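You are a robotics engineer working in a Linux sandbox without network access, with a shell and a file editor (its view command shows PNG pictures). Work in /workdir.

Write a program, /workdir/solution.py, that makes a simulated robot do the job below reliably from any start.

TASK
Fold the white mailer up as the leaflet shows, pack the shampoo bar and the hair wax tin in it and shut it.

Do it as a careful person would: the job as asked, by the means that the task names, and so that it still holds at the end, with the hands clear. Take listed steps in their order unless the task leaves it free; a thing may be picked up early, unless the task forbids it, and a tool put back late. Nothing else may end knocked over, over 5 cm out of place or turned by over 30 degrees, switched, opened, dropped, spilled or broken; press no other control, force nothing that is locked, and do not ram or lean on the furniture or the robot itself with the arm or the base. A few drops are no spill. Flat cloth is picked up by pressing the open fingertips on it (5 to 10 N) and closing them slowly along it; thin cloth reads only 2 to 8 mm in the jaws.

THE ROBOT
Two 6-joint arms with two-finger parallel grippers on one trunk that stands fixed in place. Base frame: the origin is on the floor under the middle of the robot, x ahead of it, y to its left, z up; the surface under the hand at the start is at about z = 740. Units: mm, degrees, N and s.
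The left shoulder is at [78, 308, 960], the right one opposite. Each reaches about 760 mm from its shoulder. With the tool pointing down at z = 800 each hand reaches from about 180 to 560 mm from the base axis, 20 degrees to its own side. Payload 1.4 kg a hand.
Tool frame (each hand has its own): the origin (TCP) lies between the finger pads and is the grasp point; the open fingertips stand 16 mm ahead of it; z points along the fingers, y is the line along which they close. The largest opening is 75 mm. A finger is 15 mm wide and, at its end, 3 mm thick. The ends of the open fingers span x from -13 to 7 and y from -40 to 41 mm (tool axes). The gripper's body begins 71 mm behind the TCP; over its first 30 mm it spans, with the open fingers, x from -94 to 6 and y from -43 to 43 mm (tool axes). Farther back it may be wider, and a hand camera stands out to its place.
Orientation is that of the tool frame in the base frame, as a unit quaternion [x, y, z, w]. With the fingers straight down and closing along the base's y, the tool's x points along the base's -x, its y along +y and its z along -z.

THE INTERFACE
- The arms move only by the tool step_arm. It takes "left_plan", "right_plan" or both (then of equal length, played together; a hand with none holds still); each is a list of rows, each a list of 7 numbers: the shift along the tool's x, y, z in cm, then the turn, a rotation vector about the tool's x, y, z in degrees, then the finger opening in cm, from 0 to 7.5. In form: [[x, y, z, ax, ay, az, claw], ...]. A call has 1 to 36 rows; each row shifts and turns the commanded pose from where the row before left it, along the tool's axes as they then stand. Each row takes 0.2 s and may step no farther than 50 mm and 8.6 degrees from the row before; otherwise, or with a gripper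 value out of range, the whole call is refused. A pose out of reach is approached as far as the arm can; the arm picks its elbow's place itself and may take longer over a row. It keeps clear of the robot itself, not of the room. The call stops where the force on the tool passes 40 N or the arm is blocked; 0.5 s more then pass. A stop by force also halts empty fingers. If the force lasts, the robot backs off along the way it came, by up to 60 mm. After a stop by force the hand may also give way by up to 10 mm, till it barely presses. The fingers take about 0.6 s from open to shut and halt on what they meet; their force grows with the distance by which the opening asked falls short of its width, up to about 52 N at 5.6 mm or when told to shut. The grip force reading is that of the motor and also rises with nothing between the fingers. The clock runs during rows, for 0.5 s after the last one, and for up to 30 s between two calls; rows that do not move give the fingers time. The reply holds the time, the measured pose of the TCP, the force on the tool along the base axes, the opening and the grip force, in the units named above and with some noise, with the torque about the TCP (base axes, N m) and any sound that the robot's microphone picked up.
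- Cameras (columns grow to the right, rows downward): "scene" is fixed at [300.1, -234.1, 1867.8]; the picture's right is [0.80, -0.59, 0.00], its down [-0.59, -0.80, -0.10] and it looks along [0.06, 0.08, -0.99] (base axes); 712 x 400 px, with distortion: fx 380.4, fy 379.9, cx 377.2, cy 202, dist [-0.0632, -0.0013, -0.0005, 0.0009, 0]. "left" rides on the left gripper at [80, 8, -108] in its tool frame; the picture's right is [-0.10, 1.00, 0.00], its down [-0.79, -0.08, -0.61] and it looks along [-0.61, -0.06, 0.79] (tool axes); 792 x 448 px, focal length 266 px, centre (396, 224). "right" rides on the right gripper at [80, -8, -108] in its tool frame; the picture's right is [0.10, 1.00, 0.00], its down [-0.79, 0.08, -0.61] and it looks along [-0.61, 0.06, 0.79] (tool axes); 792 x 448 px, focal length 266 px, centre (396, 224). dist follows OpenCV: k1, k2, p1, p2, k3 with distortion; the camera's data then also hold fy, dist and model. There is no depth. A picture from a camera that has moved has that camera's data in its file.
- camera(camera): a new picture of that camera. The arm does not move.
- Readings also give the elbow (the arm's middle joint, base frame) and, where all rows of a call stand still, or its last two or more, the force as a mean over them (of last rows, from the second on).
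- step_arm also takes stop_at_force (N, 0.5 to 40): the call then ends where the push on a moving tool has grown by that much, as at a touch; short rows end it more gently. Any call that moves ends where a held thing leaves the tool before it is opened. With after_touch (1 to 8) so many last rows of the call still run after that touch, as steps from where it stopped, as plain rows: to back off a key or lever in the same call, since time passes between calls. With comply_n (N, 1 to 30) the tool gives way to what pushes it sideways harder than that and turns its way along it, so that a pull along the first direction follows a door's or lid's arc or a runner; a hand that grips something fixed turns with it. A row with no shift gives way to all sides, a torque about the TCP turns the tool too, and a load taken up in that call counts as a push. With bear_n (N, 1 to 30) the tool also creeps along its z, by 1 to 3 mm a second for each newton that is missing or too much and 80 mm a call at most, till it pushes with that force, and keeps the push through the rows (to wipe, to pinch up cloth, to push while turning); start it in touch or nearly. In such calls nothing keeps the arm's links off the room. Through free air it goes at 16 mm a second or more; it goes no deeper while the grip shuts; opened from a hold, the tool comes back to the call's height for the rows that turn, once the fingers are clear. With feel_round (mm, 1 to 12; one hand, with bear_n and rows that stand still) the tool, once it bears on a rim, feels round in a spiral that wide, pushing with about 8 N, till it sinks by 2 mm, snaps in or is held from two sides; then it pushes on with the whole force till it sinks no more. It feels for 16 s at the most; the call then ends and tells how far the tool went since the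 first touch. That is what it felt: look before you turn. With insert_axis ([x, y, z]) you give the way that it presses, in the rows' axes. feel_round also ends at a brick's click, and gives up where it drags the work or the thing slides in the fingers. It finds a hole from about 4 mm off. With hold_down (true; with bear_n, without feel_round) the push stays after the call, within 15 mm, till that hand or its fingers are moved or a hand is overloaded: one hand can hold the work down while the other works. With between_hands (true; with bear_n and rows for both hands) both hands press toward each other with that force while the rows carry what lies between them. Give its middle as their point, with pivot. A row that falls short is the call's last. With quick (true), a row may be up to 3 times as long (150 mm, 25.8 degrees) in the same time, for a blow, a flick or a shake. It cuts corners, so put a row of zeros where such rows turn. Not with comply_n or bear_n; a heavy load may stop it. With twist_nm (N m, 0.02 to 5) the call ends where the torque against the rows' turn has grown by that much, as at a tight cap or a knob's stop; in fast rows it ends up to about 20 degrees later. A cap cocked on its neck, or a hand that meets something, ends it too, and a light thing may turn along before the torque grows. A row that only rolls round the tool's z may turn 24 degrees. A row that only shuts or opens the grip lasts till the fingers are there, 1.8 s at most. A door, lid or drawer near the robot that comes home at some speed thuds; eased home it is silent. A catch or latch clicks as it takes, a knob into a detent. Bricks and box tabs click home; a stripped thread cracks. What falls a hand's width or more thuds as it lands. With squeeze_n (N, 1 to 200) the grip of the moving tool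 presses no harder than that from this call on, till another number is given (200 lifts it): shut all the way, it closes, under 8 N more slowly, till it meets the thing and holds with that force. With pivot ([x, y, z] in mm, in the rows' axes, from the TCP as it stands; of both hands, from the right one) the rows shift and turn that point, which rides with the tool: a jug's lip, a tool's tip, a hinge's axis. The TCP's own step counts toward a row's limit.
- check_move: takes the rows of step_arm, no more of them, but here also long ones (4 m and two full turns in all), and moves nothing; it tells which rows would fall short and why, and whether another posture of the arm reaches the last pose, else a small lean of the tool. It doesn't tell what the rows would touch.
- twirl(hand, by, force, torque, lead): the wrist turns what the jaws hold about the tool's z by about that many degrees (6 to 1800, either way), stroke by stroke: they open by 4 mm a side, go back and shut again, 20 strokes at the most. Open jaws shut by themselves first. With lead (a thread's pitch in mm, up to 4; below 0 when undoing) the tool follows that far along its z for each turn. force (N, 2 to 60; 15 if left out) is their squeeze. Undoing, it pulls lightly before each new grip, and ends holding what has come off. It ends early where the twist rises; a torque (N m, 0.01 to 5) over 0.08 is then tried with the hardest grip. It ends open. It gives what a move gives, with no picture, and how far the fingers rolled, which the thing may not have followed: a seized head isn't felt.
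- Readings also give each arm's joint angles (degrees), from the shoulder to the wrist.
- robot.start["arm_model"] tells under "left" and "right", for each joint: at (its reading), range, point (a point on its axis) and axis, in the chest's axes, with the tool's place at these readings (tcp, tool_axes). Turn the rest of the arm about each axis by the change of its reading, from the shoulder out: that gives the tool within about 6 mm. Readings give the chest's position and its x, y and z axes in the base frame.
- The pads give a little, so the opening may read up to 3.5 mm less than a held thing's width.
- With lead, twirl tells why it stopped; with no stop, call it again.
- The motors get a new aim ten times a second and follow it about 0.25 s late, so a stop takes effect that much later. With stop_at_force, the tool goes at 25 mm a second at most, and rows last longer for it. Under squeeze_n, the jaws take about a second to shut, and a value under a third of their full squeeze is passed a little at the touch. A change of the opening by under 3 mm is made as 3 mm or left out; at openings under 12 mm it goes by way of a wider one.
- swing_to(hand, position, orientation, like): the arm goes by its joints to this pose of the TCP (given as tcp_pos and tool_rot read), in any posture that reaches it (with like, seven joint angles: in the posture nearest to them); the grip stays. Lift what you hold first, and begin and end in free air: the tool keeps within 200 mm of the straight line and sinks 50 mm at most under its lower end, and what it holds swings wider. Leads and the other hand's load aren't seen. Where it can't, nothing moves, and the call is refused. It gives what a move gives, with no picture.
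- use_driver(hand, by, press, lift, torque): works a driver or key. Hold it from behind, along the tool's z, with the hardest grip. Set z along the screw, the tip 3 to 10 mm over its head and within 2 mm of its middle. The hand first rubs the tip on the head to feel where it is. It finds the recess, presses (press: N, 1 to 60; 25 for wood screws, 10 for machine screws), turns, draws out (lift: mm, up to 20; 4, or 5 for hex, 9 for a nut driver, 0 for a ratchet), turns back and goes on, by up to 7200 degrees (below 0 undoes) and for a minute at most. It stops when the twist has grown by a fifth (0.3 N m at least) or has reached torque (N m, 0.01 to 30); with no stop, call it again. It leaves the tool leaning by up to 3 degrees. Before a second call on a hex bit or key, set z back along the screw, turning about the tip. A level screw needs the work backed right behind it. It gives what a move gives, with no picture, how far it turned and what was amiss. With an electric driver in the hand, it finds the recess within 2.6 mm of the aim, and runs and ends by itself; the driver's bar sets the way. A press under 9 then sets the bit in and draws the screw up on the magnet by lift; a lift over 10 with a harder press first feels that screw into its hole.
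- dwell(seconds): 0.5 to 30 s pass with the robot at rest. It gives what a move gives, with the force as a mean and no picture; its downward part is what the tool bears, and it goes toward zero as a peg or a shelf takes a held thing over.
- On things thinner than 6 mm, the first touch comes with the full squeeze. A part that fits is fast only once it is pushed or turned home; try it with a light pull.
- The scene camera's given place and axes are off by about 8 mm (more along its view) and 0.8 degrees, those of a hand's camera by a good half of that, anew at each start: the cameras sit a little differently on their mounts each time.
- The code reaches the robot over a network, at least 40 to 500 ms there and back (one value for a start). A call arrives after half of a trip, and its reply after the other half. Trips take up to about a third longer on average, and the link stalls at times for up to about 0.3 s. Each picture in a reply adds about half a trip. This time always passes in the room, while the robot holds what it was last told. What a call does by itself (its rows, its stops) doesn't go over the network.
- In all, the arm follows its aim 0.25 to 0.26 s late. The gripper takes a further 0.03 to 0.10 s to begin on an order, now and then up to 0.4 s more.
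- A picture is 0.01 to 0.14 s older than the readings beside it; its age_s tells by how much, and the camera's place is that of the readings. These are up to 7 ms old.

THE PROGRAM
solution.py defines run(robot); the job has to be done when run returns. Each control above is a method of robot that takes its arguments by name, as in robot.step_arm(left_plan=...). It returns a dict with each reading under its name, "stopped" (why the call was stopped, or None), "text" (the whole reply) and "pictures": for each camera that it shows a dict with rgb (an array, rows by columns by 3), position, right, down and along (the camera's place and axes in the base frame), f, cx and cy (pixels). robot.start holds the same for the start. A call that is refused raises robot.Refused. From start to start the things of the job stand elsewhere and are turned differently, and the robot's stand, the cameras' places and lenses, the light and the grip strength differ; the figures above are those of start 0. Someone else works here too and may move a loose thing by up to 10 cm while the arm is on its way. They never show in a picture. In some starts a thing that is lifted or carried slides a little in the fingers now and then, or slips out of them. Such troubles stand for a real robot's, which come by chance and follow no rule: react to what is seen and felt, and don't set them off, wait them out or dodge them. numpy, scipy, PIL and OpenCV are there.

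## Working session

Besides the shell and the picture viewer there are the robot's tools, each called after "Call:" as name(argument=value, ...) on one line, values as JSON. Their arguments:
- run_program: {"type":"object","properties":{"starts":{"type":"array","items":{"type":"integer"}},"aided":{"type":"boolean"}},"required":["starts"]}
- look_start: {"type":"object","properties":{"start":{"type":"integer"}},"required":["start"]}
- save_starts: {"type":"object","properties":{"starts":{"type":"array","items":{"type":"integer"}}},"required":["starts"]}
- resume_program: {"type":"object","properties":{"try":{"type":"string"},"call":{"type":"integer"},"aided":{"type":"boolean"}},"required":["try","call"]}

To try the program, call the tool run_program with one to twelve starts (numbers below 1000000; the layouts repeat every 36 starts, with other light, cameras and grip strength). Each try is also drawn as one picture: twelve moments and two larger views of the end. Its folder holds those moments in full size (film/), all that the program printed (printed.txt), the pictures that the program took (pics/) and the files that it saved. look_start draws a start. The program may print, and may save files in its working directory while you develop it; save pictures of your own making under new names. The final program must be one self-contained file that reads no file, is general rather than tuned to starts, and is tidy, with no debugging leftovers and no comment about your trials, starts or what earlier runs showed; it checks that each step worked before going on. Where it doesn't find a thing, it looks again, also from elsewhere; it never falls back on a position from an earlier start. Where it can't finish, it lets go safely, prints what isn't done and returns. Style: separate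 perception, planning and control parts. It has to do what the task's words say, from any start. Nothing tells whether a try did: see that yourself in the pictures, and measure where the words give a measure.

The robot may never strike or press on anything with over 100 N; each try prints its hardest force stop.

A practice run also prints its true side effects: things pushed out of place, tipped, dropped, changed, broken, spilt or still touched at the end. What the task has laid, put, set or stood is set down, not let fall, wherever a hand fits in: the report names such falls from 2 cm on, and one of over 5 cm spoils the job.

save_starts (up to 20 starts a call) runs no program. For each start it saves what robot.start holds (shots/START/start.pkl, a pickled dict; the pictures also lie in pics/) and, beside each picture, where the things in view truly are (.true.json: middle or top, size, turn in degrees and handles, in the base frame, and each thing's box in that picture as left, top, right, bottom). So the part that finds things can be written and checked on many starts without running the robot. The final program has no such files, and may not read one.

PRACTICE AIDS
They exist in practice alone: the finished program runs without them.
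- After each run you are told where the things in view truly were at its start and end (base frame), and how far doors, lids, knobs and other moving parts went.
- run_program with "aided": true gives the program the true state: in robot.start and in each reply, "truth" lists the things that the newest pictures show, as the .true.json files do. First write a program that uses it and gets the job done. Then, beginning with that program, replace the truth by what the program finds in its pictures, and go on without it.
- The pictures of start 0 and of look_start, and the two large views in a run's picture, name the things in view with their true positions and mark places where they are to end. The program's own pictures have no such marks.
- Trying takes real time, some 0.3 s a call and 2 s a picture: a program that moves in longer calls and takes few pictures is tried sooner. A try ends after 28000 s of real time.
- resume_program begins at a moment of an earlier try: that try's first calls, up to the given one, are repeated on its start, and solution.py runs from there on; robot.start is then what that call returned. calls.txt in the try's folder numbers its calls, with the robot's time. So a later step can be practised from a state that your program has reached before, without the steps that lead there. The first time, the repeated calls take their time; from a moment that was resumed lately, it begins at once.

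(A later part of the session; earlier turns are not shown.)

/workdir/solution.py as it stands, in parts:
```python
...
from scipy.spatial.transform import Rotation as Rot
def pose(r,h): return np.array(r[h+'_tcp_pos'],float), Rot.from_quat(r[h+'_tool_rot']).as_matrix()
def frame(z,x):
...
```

View /workdir/tmp/a.png

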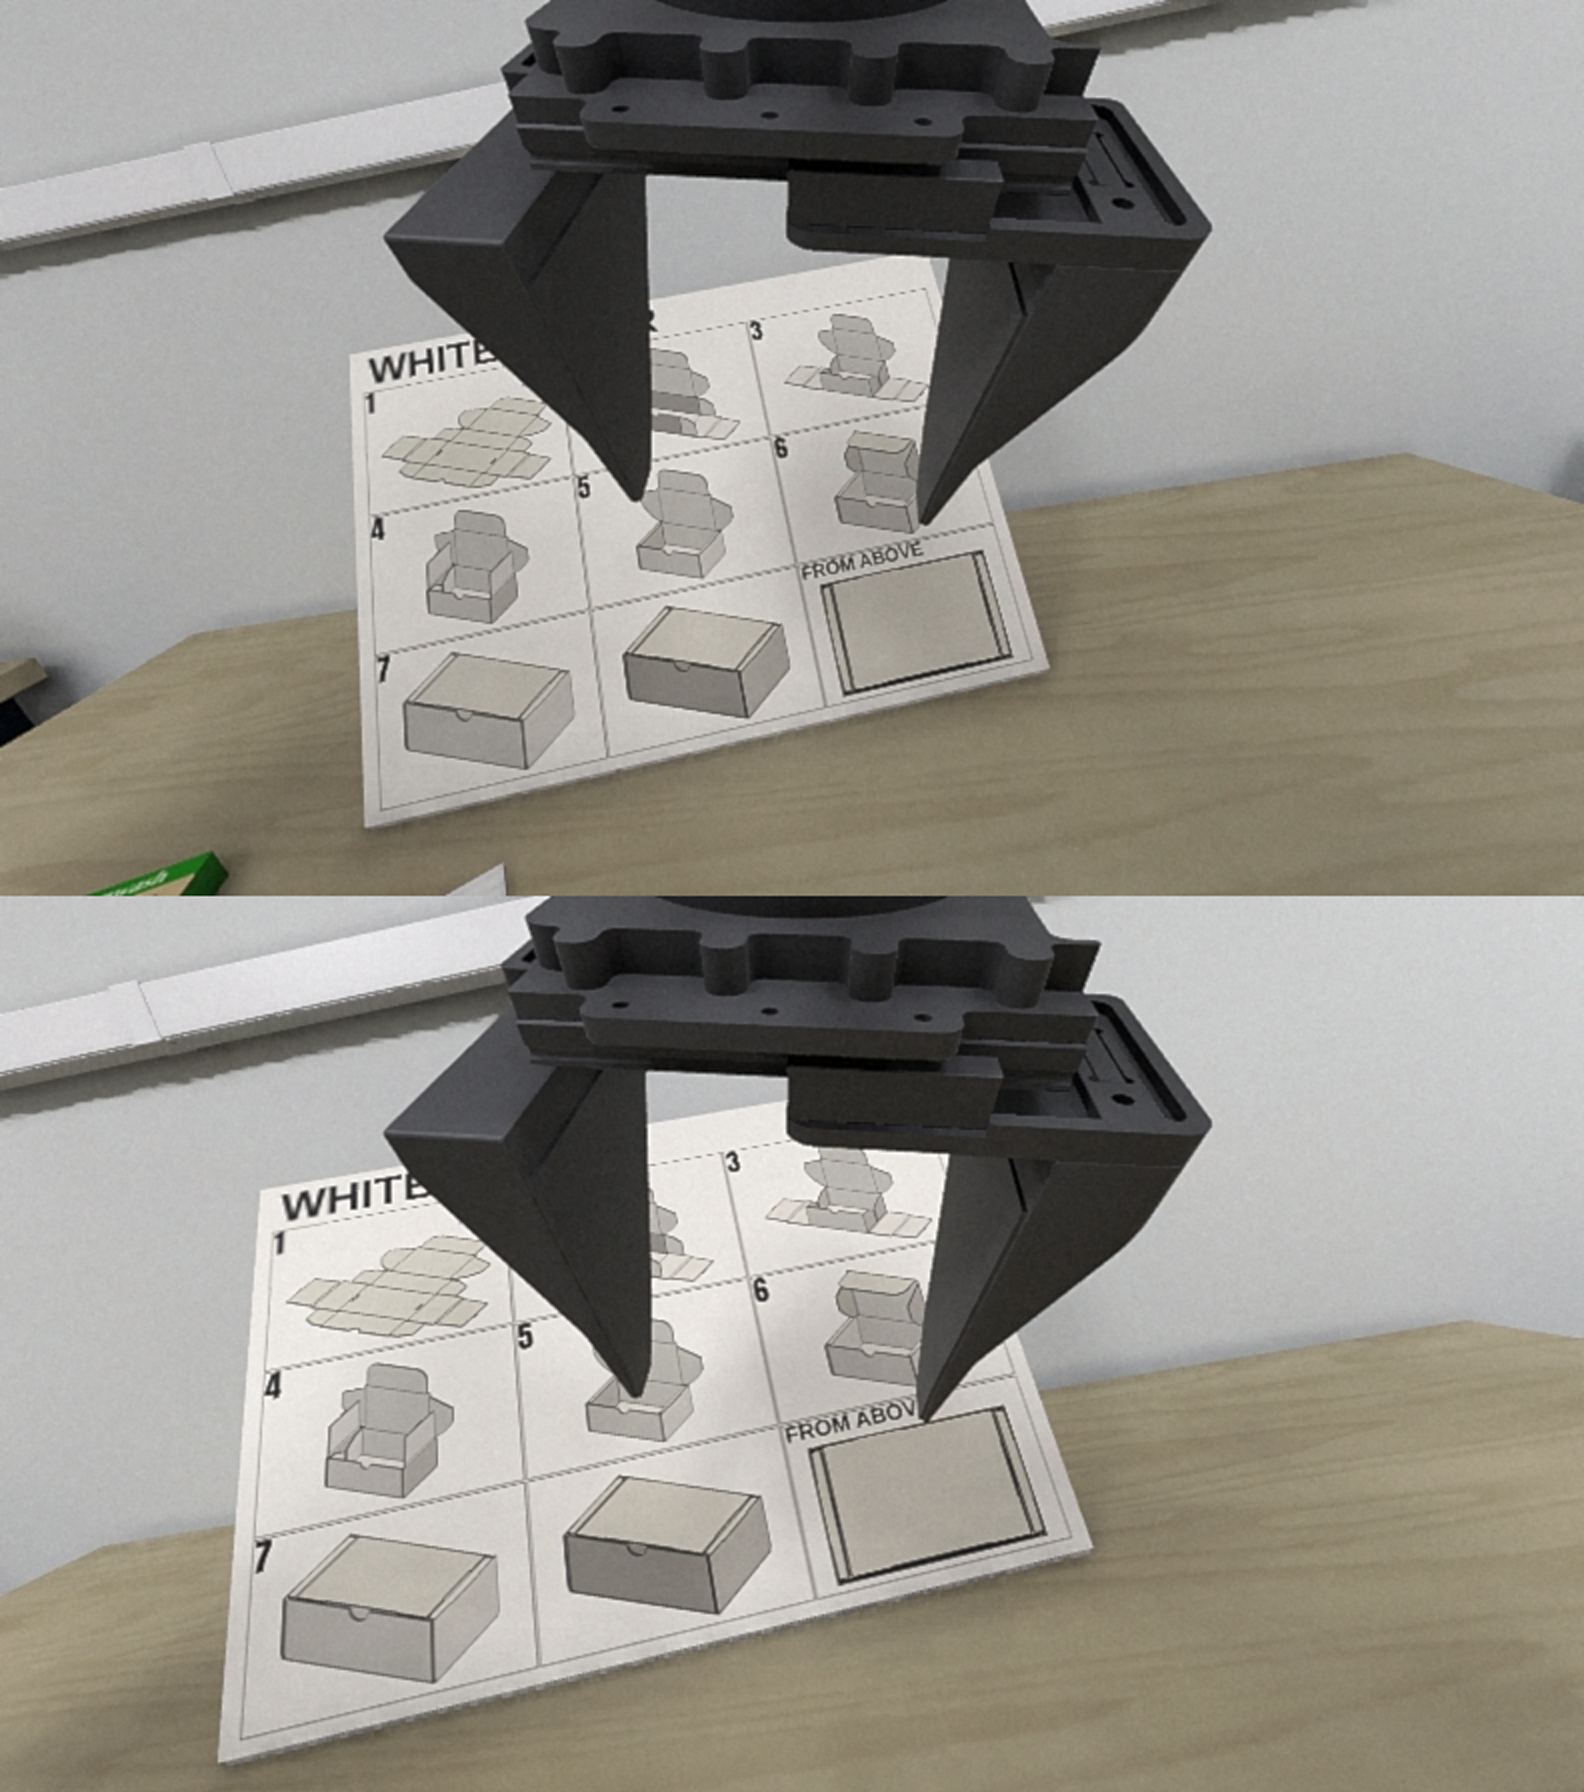

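```bash
cd /workdir; mkdir -p dev; cat > dev/kin.py <<'EOF'
import numpy as np
from scipy.spatial.transform import Rotation as Rot

def rotv(v):
    v=np.asarray(v,float); a=np.linalg.norm(v)
    if a<1e-12: return np.eye(3)
    k=v/a; K=np.array([[0,-k[2],k[1]],[k[2],0,-k[0]],[-k[1],k[0],0]])
    return np.eye(3)+np.sin(a)*K+(1-np.cos(a))*K@K
def logr(R): return Rot.from_matrix(R).as_rotvec()
def unit(v):
    v=np.asarray(v,float); return v/np.linalg.norm(v)
def frame(z,x):
    z=unit(z); x=np.asarray(x,float); x=unit(x-z*(x@z))
    return np.column_stack([x,np.cross(z,x),z])
J=[0,1,3,4,5,6]
class Kin:
    def __init__(s,start,h):
        m=start['arm_model'][h]
        c=np.array(start['chest position'],float)
        s.at=np.radians(np.array(m['at'])[J]); s.rng=np.radians(np.array(m['range'])[J])
        s.pt=np.array(m['point'])[J]+c; s.ax=np.array([unit(a) for a in np.array(m['axis'])[J]])
        s.tcp=np.array(m['tcp'])+c
        A=np.array(m['tool_axes']).T
        u,_,vt=np.linalg.svd(A); s.R0=u@vt
    def fk(s,q,full=False):
        R=np.eye(3);t=np.zeros(3);P=[];A=[];T=[]
        for i in range(6):
            P.append(R@s.pt[i]+t);A.append(R@s.ax[i])
            Ri=rotv(s.ax[i]*(q[i]-s.at[i])); t=R@(s.pt[i]-Ri@s.pt[i])+t; R=R@Ri; T.append((R,t))
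        p=R@s.tcp+t; Rt=R@s.R0
        if full: return p,Rt,np.array(P),np.array(A)
        return p,Rt
    def jac(s,q):
        p,R,P,A=s.fk(q,True)
        return np.vstack([np.cross(A,p-P).T,A.T])
    def ik(s,p1,R1,q=None,it=60,lim=True):
        q=s.at.copy() if q is None else q.copy()
        for _ in range(it):
            p,R,P,A=s.fk(q,True)
            e=np.r_[p1-p,200*logr(R1@R.T)]
            if np.linalg.norm(e)<0.05: break
            Jm=np.vstack([np.cross(A,p-P).T,200*A.T])
            dq=np.linalg.solve(Jm.T@Jm+25*np.eye(6),Jm.T@e)
            dq*=min(1,0.3/np.abs(dq).max())
            q=q+dq
            if lim: q=np.clip(q,s.rng[:,0],s.rng[:,1])
        return q,np.linalg.norm(e)
EOF
cat > tmp/t.py <<'EOF'
import sys; sys.path.insert(0,'dev')
from kin import *
import pickle
s=pickle.load(open('shots/25/start.pkl','rb'))
k=Kin(s,'right')
p,R,P,A=k.fk(np.zeros(6),True)
print(P.round(1),A.round(3),p.round(1),R.round(3))
for st in (0,3,7):
  for h in ('left','right'):
    kk=Kin(pickle.load(open(f'shots/{st}/start.pkl','rb')),h)
    p,R,P,A=kk.fk(np.zeros(6),True); print(st,h,P.round(1).tolist(),p.round(1),A.round(2).tolist())
# workspace tool down, tip at table
for z in (756,820,880):
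  print('z',z,' pitch-joint angle with tool down (x toward shoulder)')
  for rad in range(150,700,50):
    q,e=k.ik(np.array([60+rad,-300,z]),frame([0,0,-1],[-1,0,0]),np.radians([0,30,60,60,90,0]),lim=False)
    print(rad,np.degrees(q).round(0),round(e,1))
EOF
python3 tmp/t.py
```

```text
[[  59.9 -300.   919.1]
 [  79.9 -300.   960. ]
 [  79.9 -300.  1224. ]
 [  19.9 -299.9 1469. ]
 [ -19.7 -300.  1543. ]
 [  19.8 -264.8 1543. ]] [[ 0.  0.  1.]
 [ 0.  1.  0.]
 [ 0.  1. -0.]
 [ 0.  1. -0.]
 [ 1. -0. -0.]
 [ 0.  1. -0.]] [  63.9 -133.8 1542.9] [[ 1. -0.  0.]
 [-0. -0.  1.]
 [-0. -1. -0.]]
0 left [[60.0, 299.7, 919.0], [80.0, 299.7, 959.9], [80.0, 299.6, 1223.9], [20.0, 299.6, 1469.0], [-19.5, 299.7, 1542.9], [20.0, 264.3, 1542.9]] [  64.   133.3 1542.9] [[0.0, 0.0, -1.0], [0.0, 1.0, 0.0], [0.0, 1.0, 0.0], [0.0, 1.0, 0.0], [-1.0, 0.0, 0.0], [0.0, 1.0, -0.0]]
0 right [[60.0, -300.3, 919.0], [80.0, -300.3, 959.9], [80.0, -300.3, 1223.9], [20.1, -300.3, 1468.8], [-19.4, -300.3, 1542.8], [20.1, -265.0, 1542.8]] [  64.1 -134.  1542.8] [[0.0, 0.0, 1.0], [0.0, 1.0, 0.0], [0.0, 1.0, -0.0], [0.0, 1.0, -0.0], [1.0, -0.0, -0.0], [0.0, 1.0, 0.0]]
3 left [[60.0, 299.9, 919.1], [80.0, 299.9, 960.0], [80.0, 299.9, 1224.0], [20.0, 299.9, 1469.1], [-19.5, 299.9, 1543.1], [20.0, 264.6, 1543.1]] [  64.   133.7 1543.1] [[0.0, 0.0, -1.0], [-0.0, 1.0, 0.0], [-0.0, 1.0, 0.0], [-0.0, 1.0, 0.0], [-1.0, -0.0, 0.0], [-0.0, 1.0, 0.0]]
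3 right [[60.0, -300.1, 919.1], [80.0, -300.1, 960.0], [80.0, -300.1, 1224.0], [20.0, -300.1, 1469.0], [-19.5, -300.1, 1543.0], [20.0, -264.7, 1543.0]] [  64.  -133.8 1543. ] [[0.0, 0.0, 1.0], [0.0, 1.0, 0.0], [0.0, 1.0, 0.0], [0.0, 1.0, 0.0], [1.0, -0.0, -0.0], [0.0, 1.0, -0.0]]
7 left [[59.9, 300.0, 919.1], [79.9, 300.0, 960.0], [79.9, 300.0, 1224.0], [19.8, 299.9, 1469.0], [-19.6, 300.0, 1543.0], [19.9, 264.7, 1543.0]] [  63.9  133.7 1543. ] [[0.0, 0.0, -1.0], [-0.0, 1.0, 0.0], [-0.0, 1.0, -0.0], [-0.0, 1.0, -0.0], [-1.0, -0.0, -0.0], [-0.0, 1.0, -0.0]]
7 right [[59.9, -300.0, 919.1], [79.9, -300.0, 960.0], [79.9, -300.0, 1224.0], [19.9, -300.0, 1469.1], [-19.6, -300.0, 1543.0], [20.0, -264.6, 1543.1]] [  64.  -133.6 1543.1] [[0.0, 0.0, 1.0], [-0.0, 1.0, 0.0], [-0.0, 1.0, -0.0], [-0.0, 1.0, -0.0], [1.0, 0.0, -0.0], [-0.0, 1.0, 0.0]]
z 756  pitch-joint angle with tool down (x toward shoulder)
150 [ -0.  12. 154.  15.  90.  -0.] 0.0
200 [ -0.  20. 142.  19.  90.  -0.] 0.0
250 [ -0.  27. 129.  24.  90.  -0.] 0.0
300 [ -0.  34. 115.  30.  90.  -0.] 0.0
350 [ -0.  42. 100.  37.  90.  -0.] 0.0
400 [-0. 52. 83. 46. 90. -0.] 0.0
450 [-0. 63. 60. 57. 90. -0.] 0.0
500 [-0. 85. 16. 79. 90. -0.] 10.6
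550 [-0. 91.  4. 83. 90. -0.] 53.5
600 [-0. 94. -2. 81. 90. -0.] 85.3
650 [-0. 79. 29. 63. 90. -0.] 124.9
z 820  pitch-joint angle with tool down (x toward shoulder)
150 [ -0.  -4. 148.  36.  90.  -0.] 0.0
200 [ -0.   7. 137.  36.  90.  -0.] 0.0
250 [ -0.  16. 125.  39.  90.  -0.] 0.0
300 [ -0.  25. 112.  43.  90.  -0.] 0.0
350 [-0. 35. 97. 49. 90. -0.] 0.0
400 [-0. 45. 79. 56. 90. -0.] 0.0
450 [-0. 58. 54. 68. 90. -0.] 0.0
500 [-0. 84.  3. 92. 90. -0.] 16.3
550 [-0. 71. 30. 71. 90. -0.] 46.9
600 [-0. 74. 27. 75. 90. -0.] 99.8
650 [-0. 75. 26. 74. 90. -0.] 142.4
z 880  pitch-joint angle with tool down (x toward shoulder)
150 [ -0. -13. 139.  54.  90.  -0.] 0.0
200 [ -0.  -1. 129.  52.  90.  -0.] 0.0
250 [ -0.   9. 118.  53.  90.  -0.] 0.0
300 [ -0.  19. 105.  56.  90.  -0.] 0.0
350 [-0. 30. 90. 60. 90. -0.] 0.0
400 [-0. 41. 71. 68. 90. -0.] 0.0
450 [-0. 57. 42. 80. 90. -0.] 0.0
500 [-0. 66. 28. 85. 90. -0.] 28.1
550 [-0. 68. 26. 84. 90. -0.] 71.6
600 [-0. 69. 26. 81. 90. -0.] 112.5
650 [-0. 69. 26. 78. 90. -0.] 152.2
```

```bash
cd /workdir; cat > dev/lib0.py <<'EOF'
import numpy as np, json, time, pickle
def pose(r,h): return np.array(r[h+'_tcp_pos'],float), Rot.from_quat(r[h+'_tool_rot']).as_matrix()
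def rows_to(p,R,p1,R1,g,step=30,rs=7,n=None):
    rv=logr(R.T@R1)
    n=n or int(max(1,np.ceil(np.linalg.norm(p1-p)/step),np.ceil(np.degrees(np.linalg.norm(rv))/rs)))
    out=[];Rc=R
    for i in range(n):
        d=Rc.T@((p1-p)/n)
        out.append([*(d/10),*np.degrees(rv/n),g]); Rc=Rc@rotv(rv/n)
    return [[float(v) for v in r] for r in out]
class Bot:
    def __init__(s,robot):
        s.robot=robot; s.r=robot.start
        s.cmd={h:pose(s.r,h) for h in('left','right')}
        s.g={h:min(7.5,round(s.r[h+'_gripper_width']/10,2)) for h in('left','right')}
        s.log=[]
    def go(s,h,p1=None,R1=None,g=None,d=None,step=30,rs=7,n=None,hold=0,quiet=False,**kw):
        p,R=s.cmd[h]
        if d is not None: p1=p+np.array(d,float)
        p1=p if p1 is None else np.array(p1,float); R1=R if R1 is None else R1
        if g is not None: s.g[h]=g
        rows=rows_to(p,R,p1,R1,s.g[h],step,rs,n)+[[0,0,0,0,0,0,s.g[h]]]*hold
        for i in range(0,len(rows),36):
            s.r=s.robot.step_arm(**{h+'_plan':rows[i:i+36]},**kw)
            if s.r['stopped']: break
        s.cmd[h]=(p1,R1)
        if not quiet: s.show(h)
        return s.r
    def show(s,h):
        p1,R1=s.cmd[h]; p,R=pose(s.r,h)
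        print(f"t={s.r['t']} {h} cmd",p1.round(1),'err',(p-p1).round(1),np.degrees(logr(R@R1.T)).round(1),'F',s.r[h+'_force'],'w',s.r[h+'_gripper_width'],s.r['stopped'] or '')
    def pic(s,c,name=None):
        r=s.robot.camera(camera=c); s.r=r
        s.log.append({k:v for k,v in r.items()})
        return r
    def truth(s):
        out=[]
        for t in s.r.get('truth',[]):
            n=t['name'].replace('white mailer','').strip()
            if n=='': out.insert(0,f"M{t['centre']} yaw{t['yaw']} tilt{t['tilt']}")
            elif 'now' in t and abs(t['now'])>0.6: out.append(f"{n}={t['now']:.0f}")
        print('   TRUTH',' '.join(out))
    def save(s): pickle.dump(s.log,open('log.pkl','wb'))
EOF
cat > dev/e1.py <<'EOF'
def run(robot):
    b=Bot(robot)
    b.go('right',[330,-250,900],frame([0,0,-1],[-1,0,0]))
    for i in range(4): b.go('right',d=[0,0,0])
    for i in range(6): b.go('right',d=[3,0,0])
    for i in range(6): b.go('right',d=[0,0,-3])
    for i in range(6): b.go('right',d=[0,3,0])
    b.go('right',[400,-130,900],frame([0.2,1,-0.3],[0,0,1]))
    b.go('left',[380,90,930],frame([0,0,-1],[-1,0,0]))
    b.pic('right'); b.pic('left')
    b.go('left',[380,90,930],frame([0,0,-1],[0,1,0]))
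    b.pic('right')
    b.go('left',g=0,hold=4)
    b.pic('right');b.pic('left')
    b.go('left',[380,90,930],frame([0,0,-1],[-1,1,0]))
    b.pic('right')
    b.go('left',[380,90,930],frame([0,0,-1],[-1,0,0]))
    b.pic('right')
    b.go('left',[420,20,930],frame([0,0,-1],[-1,0,0]))
    b.pic('right')
    b.pic('scene')
    b.save()
EOF
cat > mk.sh <<'EOF'
#!/bin/sh
cd /workdir; cat "$@" > solution.py
EOF
chmod +x mk.sh; ./mk.sh dev/kin.py dev/lib0.py dev/e1.py
```

```text
(no output)
```

Call:
run_program(starts=[25])

```text
start 25: the program ran to its end; ended at 45 s after 39 calls; force stops 0; side effects: none; picture: runs/004_start25/film.png
truly, at the start (base frame, mm): white mailer middle [420.0, -5.0, 741.0], turned 30.0 degrees; shampoo bar middle [601.0, 261.0, 750.0], turned -72.0 degrees; white mailer inside top [418.0, -1.0, 743.0], turned 30.0 degrees; hair wax tin middle [477.0, -329.0, 749.0], turned 31.0 degrees; white mailer tuck flap middle [300.0, 202.0, 741.0], turned to -0.0 degrees (shut 90.0, open 0.0); white mailer right lid wing middle [420.0, 183.0, 741.0], turned to 0.0 degrees (shut 90.0, open 0.0); white mailer lid middle [338.0, 136.0, 741.0], turned to -0.0 degrees (shut 90.0, open 0.0)
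truly, at the end (base frame, mm): white mailer middle [420.0, -5.0, 741.0], turned 30.0 degrees; shampoo bar middle [601.0, 261.0, 750.0], turned -72.0 degrees; white mailer inside top [418.0, -1.0, 743.0], turned 30.0 degrees; hair wax tin middle [477.0, -329.0, 749.0], turned 31.0 degrees; white mailer left front ear middle [371.0, -126.0, 741.0], turned to -0.0 degrees (shut 90.0, open 0.0); white mailer front wall middle [461.0, -75.0, 741.0], turned to 0.0 degrees (shut 90.0, open 0.0); white mailer left outer wall middle [321.0, -62.0, 741.0], turned to -0.0 degrees (shut 90.0, open 0.0); white mailer back wall middle [379.0, 66.0, 741.0], turned to -0.0 degrees (shut 90.0, open 0.0); white mailer left wall top middle [292.0, -79.0, 741.0], turned to -0.0 degrees (shut 90.0, open 0.0); white mailer left inner wall middle [263.0, -95.0, 741.0], turned to -0.0 degrees (shut 90.0, open 0.0); white mailer right back ear middle [468.0, 116.0, 741.0], turned to 0.0 degrees (shut 90.0, open 0.0); white mailer right outer wall middle [518.0, 52.0, 741.0], turned to -0.0 degrees (shut 90.0, open 0.0); white mailer left back ear middle [291.0, 14.0, 741.0], turned to 0.0 degrees (shut 90.0, open 0.0); white mailer lid middle [338.0, 136.0, 741.0], turned to -0.0 degrees (shut 90.0, open 0.0); white mailer right wall top middle [548.0, 69.0, 741.0], turned to -0.0 degrees (shut 90.0, open 0.0); white mailer right front ear middle [549.0, -23.0, 741.0], turned to -0.0 degrees (shut 90.0, open 0.0)
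truly, parts that move: white mailer tuck flap turns from 90 (shut) to 0 (open) degrees: -0 at the start, -0 to -0 on the way, -0 at the end; white mailer right lid wing turns from 90 (shut) to 0 (open) degrees: 0 at the start, 0 to 0 on the way, 0 at the end; white mailer lid turns from 90 (shut) to 0 (open) degrees: -0 at the start, -0 to -0 on the way, -0 at the end; white mailer left front ear turns from 90 (shut) to 0 (open) degrees: -0 at the start, -0 to -0 on the way, -0 at the end; white mailer left inner wall turns from 90 (shut) to 0 (open) degrees: -0 at the start, -0 to -0 on the way, -0 at the end; white mailer left wall top turns from 90 (shut) to 0 (open) degrees: -0 at the start, -0 to -0 on the way, -0 at the end; white mailer left outer wall turns from 90 (shut) to 0 (open) degrees: -0 at the start, -0 to -0 on the way, -0 at the end; white mailer front wall turns from 90 (shut) to 0 (open) degrees: 0 at the start, 0 to 0 on the way, 0 at the end
7.1 right cmd [ 333. -250.  900.] err [-1.2 -0.9  1.5] [0.  0.3 0. ] F [-2.6, -1.8, -0.2] w 75.1 
t=8.0 right cmd [ 336. -250.  900.] err [-0.9 -0.1  1.1] [0.  0.1 0. ] F [-4.2, -2.0, -0.9] w 75.1 
t=8.9 right cmd [ 339. -250.  900.] err [-1.4  0.   1.3] [ 0.   0.  -0.1] F [-1.5, -0.4, -0.2] w 75.1 
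t=9.9 right cmd [ 342. -250.  900.] err [-1.7  0.1  0.3] [ 0.   0.1 -0.1] F [-1.9, -0.2, 0.4] w 75.1 
t=10.8 right cmd [ 345. -250.  900.] err [-2.   0.5 -0.4] [ 0.   0.  -0.1] F [-2.0, -0.4, -1.1] w 75.1 
t=11.7 right cmd [ 348. -250.  900.] err [-1.5  1.4  0.1] [ 0.  -0.1 -0.1] F [-5.0, -1.2, -0.4] w 75.1 
t=12.6 right cmd [ 348. -250.  897.] err [-0.3  0.8  1. ] [ 0.  -0.1 -0.2] F [-0.6, -0.9, 0.1] w 75.1 
t=13.6 right cmd [ 348. -250.  894.] err [0.4 1.1 2.2] [ 0.1 -0.2 -0.2] F [0.8, 0.5, 0.6] w 75.1 
t=14.5 right cmd [ 348. -250.  891.] err [0.2 1.1 1.9] [ 0.  -0.2 -0.1] F [-0.6, -1.1, 0.6] w 75.1 
t=15.4 right cmd [ 348. -250.  888.] err [0.7 1.  1.8] [ 0.  -0.2 -0.2] F [3.0, 0.5, 2.3] w 75.1 
t=16.3 right cmd [ 348. -250.  885.] err [0.4 0.9 2.5] [ 0.1 -0.3 -0.2] F [-0.1, -0.6, 1.5] w 75.1 
t=17.3 right cmd [ 348. -250.  882.] err [0.6 0.3 2.3] [ 0.1 -0.3 -0.2] F [2.1, 1.1, 1.8] w 75.1 
t=18.2 right cmd [ 348. -247.  882.] err [ 0.2 -1.2  1.5] [ 0.  -0.1 -0.1] F [-1.1, -0.7, 0.3] w 75.1 
t=19.2 right cmd [ 348. -244.  882.] err [-0.4 -2.4  0.2] [ 0.1  0.1 -0.2] F [-1.3, 0.1, 1.4] w 75.1 
t=20.1 right cmd [ 348. -241.  882.] err [-0.8 -2.   0.3] [0.1 0.  0. ] F [-1.7, -0.6, 0.3] w 75.1 
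t=21.1 right cmd [ 348. -238.  882.] err [-1.1 -1.7 -0.1] [0.  0.2 0. ] F [-2.7, -1.2, -0.9] w 75.1 
t=22.0 right cmd [ 348. -235.  882.] err [-1.3 -1.9 -0.2] [0.1 0.1 0. ] F [-2.9, -1.1, 0.4] w 75.1 
t=22.9 right cmd [ 348. -232.  882.] err [-1.9 -1.7 -0.8] [0.  0.2 0.1] F [-1.9, -1.2, -1.1] w 75.1 
t=27.1 right cmd [ 400. -130.  900.] err [ 0.9 -3.7 -4.3] [-2.  -1.6  1.8] F [1.0, -3.2, -0.2] w 75.1 
t=30.8 left cmd [380.  90. 930.] err [-1.2  0.4  0.2] [-0.6  0.1 -0.1] F [-5.9, 3.5, -3.8] w 75.1 
t=34.8 left cmd [380.  90. 930.] err [ 0.   0.4 -2. ] [0.4 0.4 0.2] F [3.6, -2.6, 0.7] w 75.1 
t=37.2 left cmd [380.  90. 930.] err [-1.2  1.  -1.5] [ 0.2  0.4 -0.1] F [-0.7, 1.1, 0.2] w 0.0 
t=40.1 left cmd [380.  90. 930.] err [-1.6  0.3  0.4] [-0.  -0.1 -0.5] F [1.7, -1.2, 0.5] w 0.0 
t=42.6 left cmd [380.  90. 930.] err [-1.2 -0.5 -1.8] [ 0.   0.2 -0.5] F [8.1, -5.1, 1.8] w 0.0 
t=44.4 left cmd [420.  20. 930.] err [-8.5 11.5  3.5] [-0.5 -0.5  0. ] F [3.3, -1.6, 0.9] w 0.0
```

```bash
cd /workdir; ls runs/004_start25 runs/004_start25/pics; python3 -c "
import cv2,numpy as np,glob
fs=sorted(glob.glob('runs/004_start25/pics/*right.png'))[1:]
ims=[cv2.imread(f)[::-1,::-1] for f in fs]
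ims=[(255*(i/255.)**0.6).astype('uint8') for i in ims]
print(fs)
ims=ims[:6]
cv2.imwrite('tmp/a.png',np.vstack([np.hstack(ims[i*2:i*2+2]) for i in range(3)]))
"
```

```text
runs/004_start25:
calls.txt
film
film.png
log.pkl
pics
printed.txt
solution.py

runs/004_start25/pics:
000_left.json
000_left.png
000_right.json
000_right.png
000_scene.json
000_scene.png
031_right.json
031_right.png
032_left.json
032_left.png
035_right.json
035_right.png
037_right.json
037_right.png
038_left.json
038_left.png
041_right.json
041_right.png
043_right.json
043_right.png
045_right.json
045_right.png
046_scene.json
046_scene.png
['runs/004_start25/pics/031_right.png', 'runs/004_start25/pics/035_right.png', 'runs/004_start25/pics/037_right.png', 'runs/004_start25/pics/041_right.png', 'runs/004_start25/pics/043_right.png', 'runs/004_start25/pics/045_right.png']
```

View /workdir/tmp/a.png

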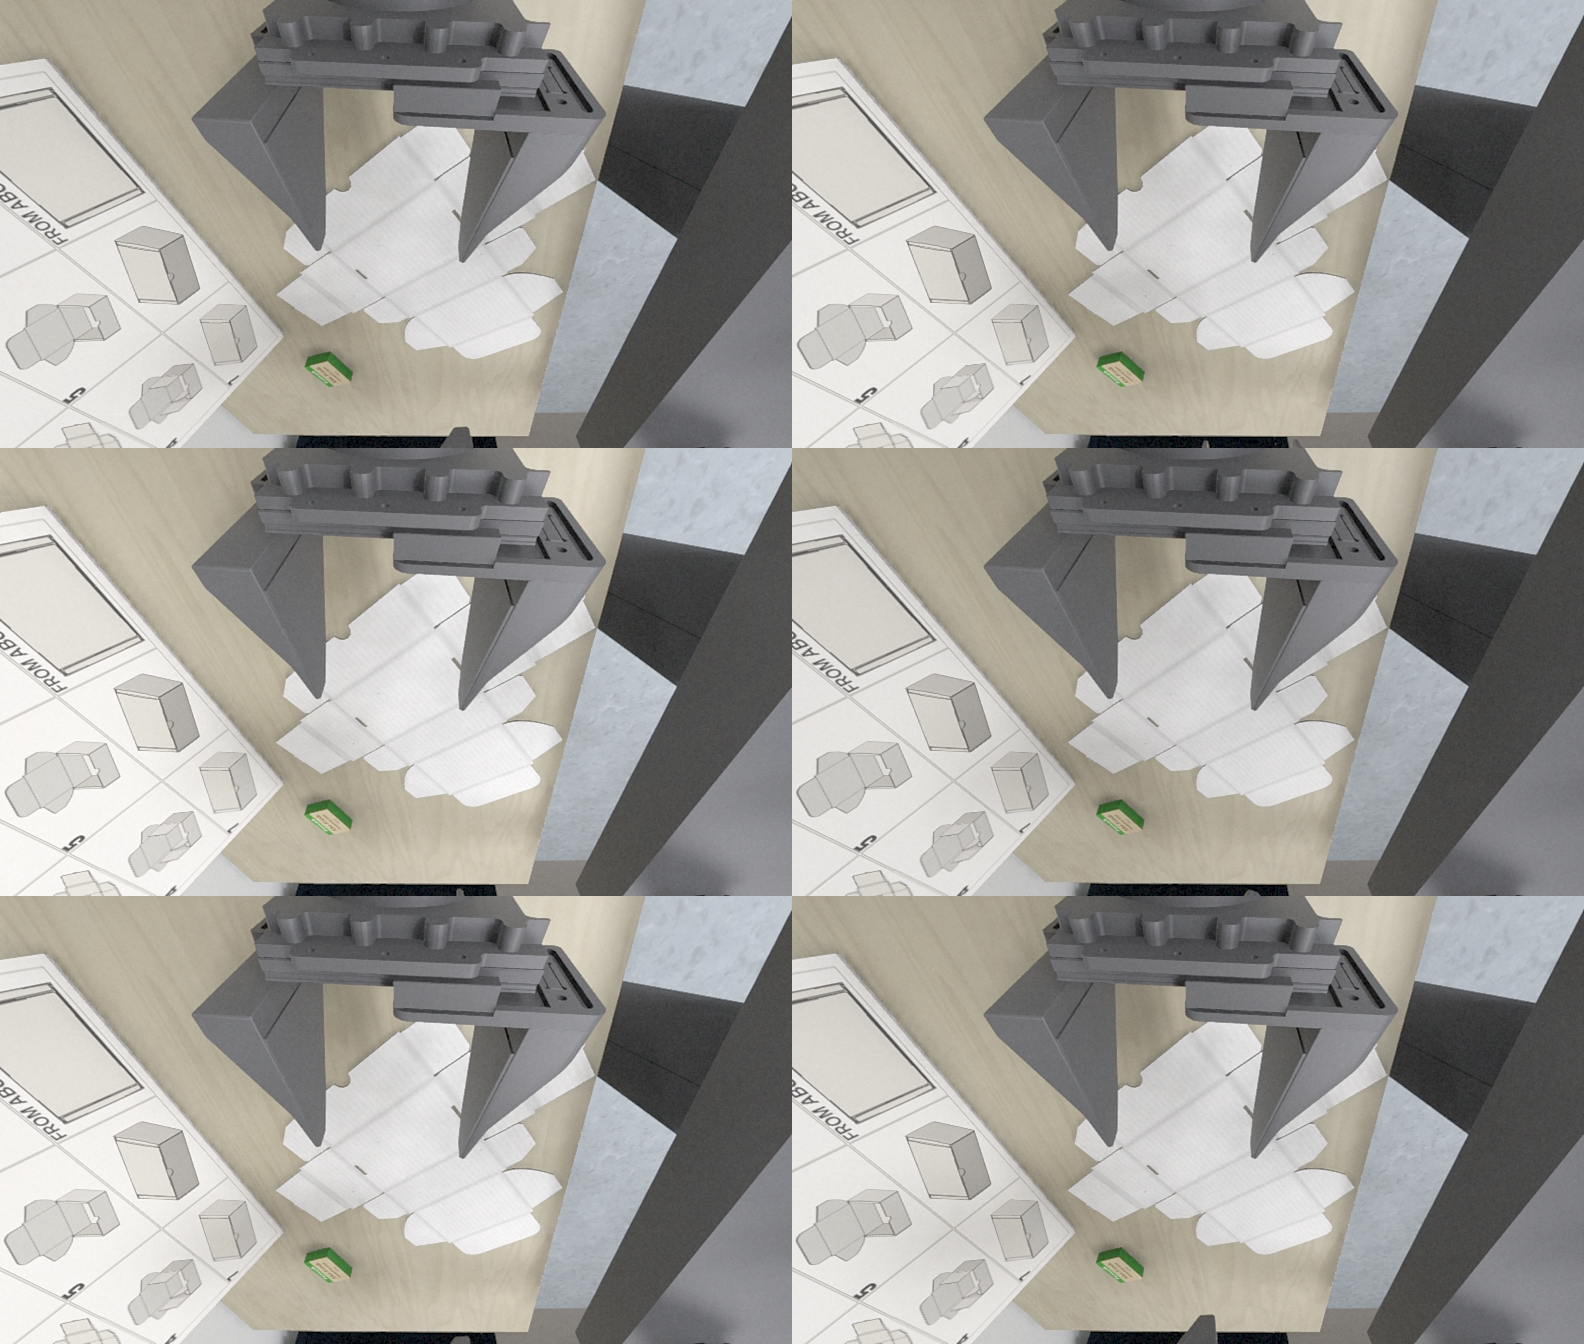

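```bash
cd /workdir; cat > dev/e1.py <<'EOF'
def run(robot):
    b=Bot(robot)
    b.go('right',g=0,hold=3)
    for p,z,x in [([440,-40,900],[0.25,0.2,-1],[-1,-0.6,0]),([500,20,880],[0.35,0.3,-1],[-1,-0.6,0]),([420,60,880],[0.3,0.4,-1],[-1,-1,0]),([380,-60,850],[0.2,0.2,-1],[-1,-1,0]),([480,-80,850],[0.2,0.1,-1],[-1,-0.5,0])]:
        b.go('right',p,frame(z,x)); b.pic('right')
    b.go('right',[400,-110,870],frame([0.2,1,0.0],[0,0,1]))
    b.go('left',[420,40,870],frame([0,0,-1],[-1,0,0]))
    b.pic('right')
    b.go('left',[420,40,870],frame([0,0,-1],[0,1,0]))
    b.pic('right')
    b.go('left',g=0,hold=4)
    b.pic('right');b.pic('left')
    b.go('left',[420,40,870],frame([0,0,-1],[1,0.3,0]))
    b.pic('right')
    b.go('left',[420,40,870],frame([0,0,-1],[-1,1,0]))
    b.pic('right')
    b.go('left',[420,40,870],frame([0,0,-1],[-1,0,0]))
    b.pic('right')
    b.go('right',[400,-250,870])
    for p,z,x in [([380,130,880],[0.25,-0.2,-1],[-1,0.6,0]),([380,160,850],[0.2,-0.1,-1],[-1,0.6,0]),([340,200,840],[0.2,-0.1,-1],[-1,0.6,0]),([420,40,850],[0.3,-0.3,-1],[-1,1,0])]:
        b.go('left',p,frame(z,x)); b.pic('left')
    b.save()
EOF
./mk.sh dev/kin.py dev/lib0.py dev/e1.py
```

```text
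(no output)
```

Call:
run_program(starts=[25], aided=true)

```text
start 25: the program ran to its end; ended at 49 s after 34 calls; force stops 0; side effects: none; picture: runs/005_start25/film.png
truly, at the start (base frame, mm): white mailer middle [420.0, -5.0, 741.0], turned 30.0 degrees; shampoo bar middle [601.0, 261.0, 750.0], turned -72.0 degrees; white mailer inside top [418.0, -1.0, 743.0], turned 30.0 degrees; hair wax tin middle [477.0, -329.0, 749.0], turned 31.0 degrees; white mailer tuck flap middle [300.0, 202.0, 741.0], turned to -0.0 degrees (shut 90.0, open 0.0); white mailer right lid wing middle [420.0, 183.0, 741.0], turned to 0.0 degrees (shut 90.0, open 0.0); white mailer lid middle [338.0, 136.0, 741.0], turned to -0.0 degrees (shut 90.0, open 0.0)
truly, at the end (base frame, mm): white mailer middle [420.0, -5.0, 741.0], turned 30.0 degrees; shampoo bar middle [601.0, 261.0, 750.0], turned -72.0 degrees; white mailer inside top [418.0, -1.0, 743.0], turned 30.0 degrees; hair wax tin middle [477.0, -329.0, 749.0], turned 31.0 degrees; white mailer back wall middle [379.0, 66.0, 741.0], turned to -0.0 degrees (shut 90.0, open 0.0); white mailer right back ear middle [468.0, 116.0, 741.0], turned to 0.0 degrees (shut 90.0, open 0.0); white mailer right outer wall middle [518.0, 52.0, 741.0], turned to -0.0 degrees (shut 90.0, open 0.0); white mailer front wall middle [461.0, -75.0, 741.0], turned to 0.0 degrees (shut 90.0, open 0.0); white mailer lid middle [338.0, 136.0, 741.0], turned to -0.0 degrees (shut 90.0, open 0.0); white mailer right wall top middle [548.0, 69.0, 741.0], turned to -0.0 degrees (shut 90.0, open 0.0); white mailer left back ear middle [291.0, 14.0, 741.0], turned to 0.0 degrees (shut 90.0, open 0.0); white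 mailer left front ear middle [371.0, -126.0, 741.0], turned to -0.0 degrees (shut 90.0, open 0.0); white mailer left outer wall middle [321.0, -62.0, 741.0], turned to -0.0 degrees (shut 90.0, open 0.0); white mailer right front ear middle [549.0, -23.0, 741.0], turned to -0.0 degrees (shut 90.0, open 0.0); white mailer right lid wing middle [420.0, 183.0, 741.0], turned to 0.0 degrees (shut 90.0, open 0.0); white mailer right inner wall middle [576.0, 86.0, 741.0], turned to -0.0 degrees (shut 90.0, open 0.0)
truly, parts that move: white mailer tuck flap turns from 90 (shut) to 0 (open) degrees: -0 at the start, -0 to -0 on the way, -0 at the end; white mailer right lid wing turns from 90 (shut) to 0 (open) degrees: 0 at the start, 0 to 0 on the way, 0 at the end; white mailer lid turns from 90 (shut) to 0 (open) degrees: -0 at the start, -0 to -0 on the way, -0 at the end; white mailer front wall turns from 90 (shut) to 0 (open) degrees: 0 at the start, 0 to 0 on the way, 0 at the end; white mailer left front ear turns from 90 (shut) to 0 (open) degrees: -0 at the start, -0 to -0 on the way, -0 at the end; white mailer right front ear turns from 90 (shut) to 0 (open) degrees: -0 at the start, -0 to -0 on the way, -0 at the end; white mailer left outer wall turns from 90 (shut) to 0 (open) degrees: -0 at the start, -0 to -0 on the way, -0 at the end; white mailer back wall turns from 90 (shut) to 0 (open) degrees: -0 at the start, -0 to -0 on the way, -0 at the end
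t=1.9 right cmd [ 258.4 -470.2 1014.7] err [0.2 0.1 0. ] [-0.1  0.   0.1] F [0.4, 0.3, 0.5] w 0.0 
t=6.0 right cmd [440. -40. 900.] err [-2.1 -2.6  0. ] [-0.1 -0.1 -0.1] F [0.0, -0.1, -0.4] w 0.0 
t=7.7 right cmd [500.  20. 880.] err [-2.  -1.8 -1.1] [-0.3 -0.1  0.2] F [-1.2, -2.3, 0.0] w 0.0 
t=9.4 right cmd [420.  60. 880.] err [ 0.2 -1.3 -4.1] [-0.3  0.1 -0.4] F [-3.5, -3.4, -0.7] w 0.0 
t=11.5 right cmd [380. -60. 850.] err [-1.4  2.5 -2. ] [-0.   0.5  0. ] F [5.2, 6.1, 0.3] w 0.0 
t=13.4 right cmd [480. -80. 850.] err [-3.4  1.1  0.2] [ 0.  -0.   0.8] F [-9.4, -4.8, -1.8] w 0.0 
t=18.6 right cmd [ 400. -110.  870.] err [ 8.6  2.  -6.4] [ -8.7 -11.2   9.6] F [3.0, -0.4, -1.3] w 0.0 
t=22.8 left cmd [420.  40. 870.] err [-1.   1.3  2.1] [-0.5  0.2  0. ] F [-8.7, 5.5, -1.6] w 75.1 
t=26.4 left cmd [420.  40. 870.] err [ 0.2  0.  -3.3] [0.2 0.4 0.6] F [-4.1, 3.0, -1.1] w 75.1 
t=28.9 left cmd [420.  40. 870.] err [-1.1  1.1 -2.1] [0.3 0.5 0.3] F [-0.8, 0.5, -0.1] w 0.0 
t=32.6 left cmd [420.  40. 870.] err [-1.9 -0.9 -2.9] [0.2 0.4 4.6] F [6.0, -7.1, 0.0] w 0.0 
t=37.1 left cmd [420.  40. 870.] err [-1.8 -1.3  1. ] [ 0.2 -0.1  4.3] F [-11.5, 7.2, -2.4] w 0.0 
t=39.6 left cmd [420.  40. 870.] err [-2.7 -1.  -3.7] [0.5 0.6 4.1] F [4.3, -4.0, 0.4] w 0.0 
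t=41.7 right cmd [ 400. -250.  870.] err [25.  34.3 16.8] [ -8.5 -10.2   9.2] F [-0.8, 0.8, 0.8] w 0.0 
t=43.6 left cmd [380. 130. 880.] err [-6.7 -4.8 -1.4] [0.5 0.1 4.8] F [4.1, -3.2, -0.1] w 0.0 
t=45.0 left cmd [380. 160. 850.] err [-9.6 -5.5  3.2] [-0.5 -0.3  4.9] F [-1.9, 1.3, 0.9] w 0.0 
t=46.5 left cmd [340. 200. 840.] err [-13.2  -8.4  -0.4] [0.1 0.2 4.8] F [3.6, -2.3, 0.2] w 0.0 
t=48.8 left cmd [420.  40. 850.] err [ 0.4  0.9 -0.3] [ 0.1 -0.1  5.1] F [-6.1, 4.5, -0.6] w 0.0
```

```bash
cd /workdir; ls runs/005_start25/pics/*.png; python3 -c "
import cv2,numpy as np,glob
fs=sorted(glob.glob('runs/005_start25/pics/*right.png'))[6:]
ims=[cv2.imread(f)[::-1,::-1] for f in fs]
ims=[(255*(i/255.)**0.6).astype('uint8') for i in ims]
print(fs)
ims=ims[:6]
cv2.imwrite('tmp/a.png',np.vstack([np.hstack(ims[i*2:i*2+2]) for i in range(3)]))
fs=sorted(glob.glob('runs/005_start25/pics/*right.png'))[1:6]+sorted(glob.glob('runs/005_start25/pics/*left.png'))[-3:]
ims=[cv2.imread(f)[::-1,::-1] for f in fs]
cv2.imwrite('tmp/b.png',np.vstack([np.hstack(ims[i*2:i*2+2]) for i in range(4)]))
"
```

```text
runs/005_start25/pics/000_left.png
runs/005_start25/pics/000_right.png
runs/005_start25/pics/000_scene.png
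runs/005_start25/pics/004_right.png
runs/005_start25/pics/006_right.png
runs/005_start25/pics/008_right.png
runs/005_start25/pics/011_right.png
runs/005_start25/pics/013_right.png
runs/005_start25/pics/017_right.png
runs/005_start25/pics/020_right.png
runs/005_start25/pics/022_right.png
runs/005_start25/pics/023_left.png
runs/005_start25/pics/026_right.png
runs/005_start25/pics/028_right.png
runs/005_start25/pics/031_right.png
runs/005_start25/pics/034_left.png
runs/005_start25/pics/037_left.png
runs/005_start25/pics/039_left.png
runs/005_start25/pics/041_left.png
['runs/005_start25/pics/017_right.png', 'runs/005_start25/pics/020_right.png', 'runs/005_start25/pics/022_right.png', 'runs/005_start25/pics/026_right.png', 'runs/005_start25/pics/028_right.png', 'runs/005_start25/pics/031_right.png']
```

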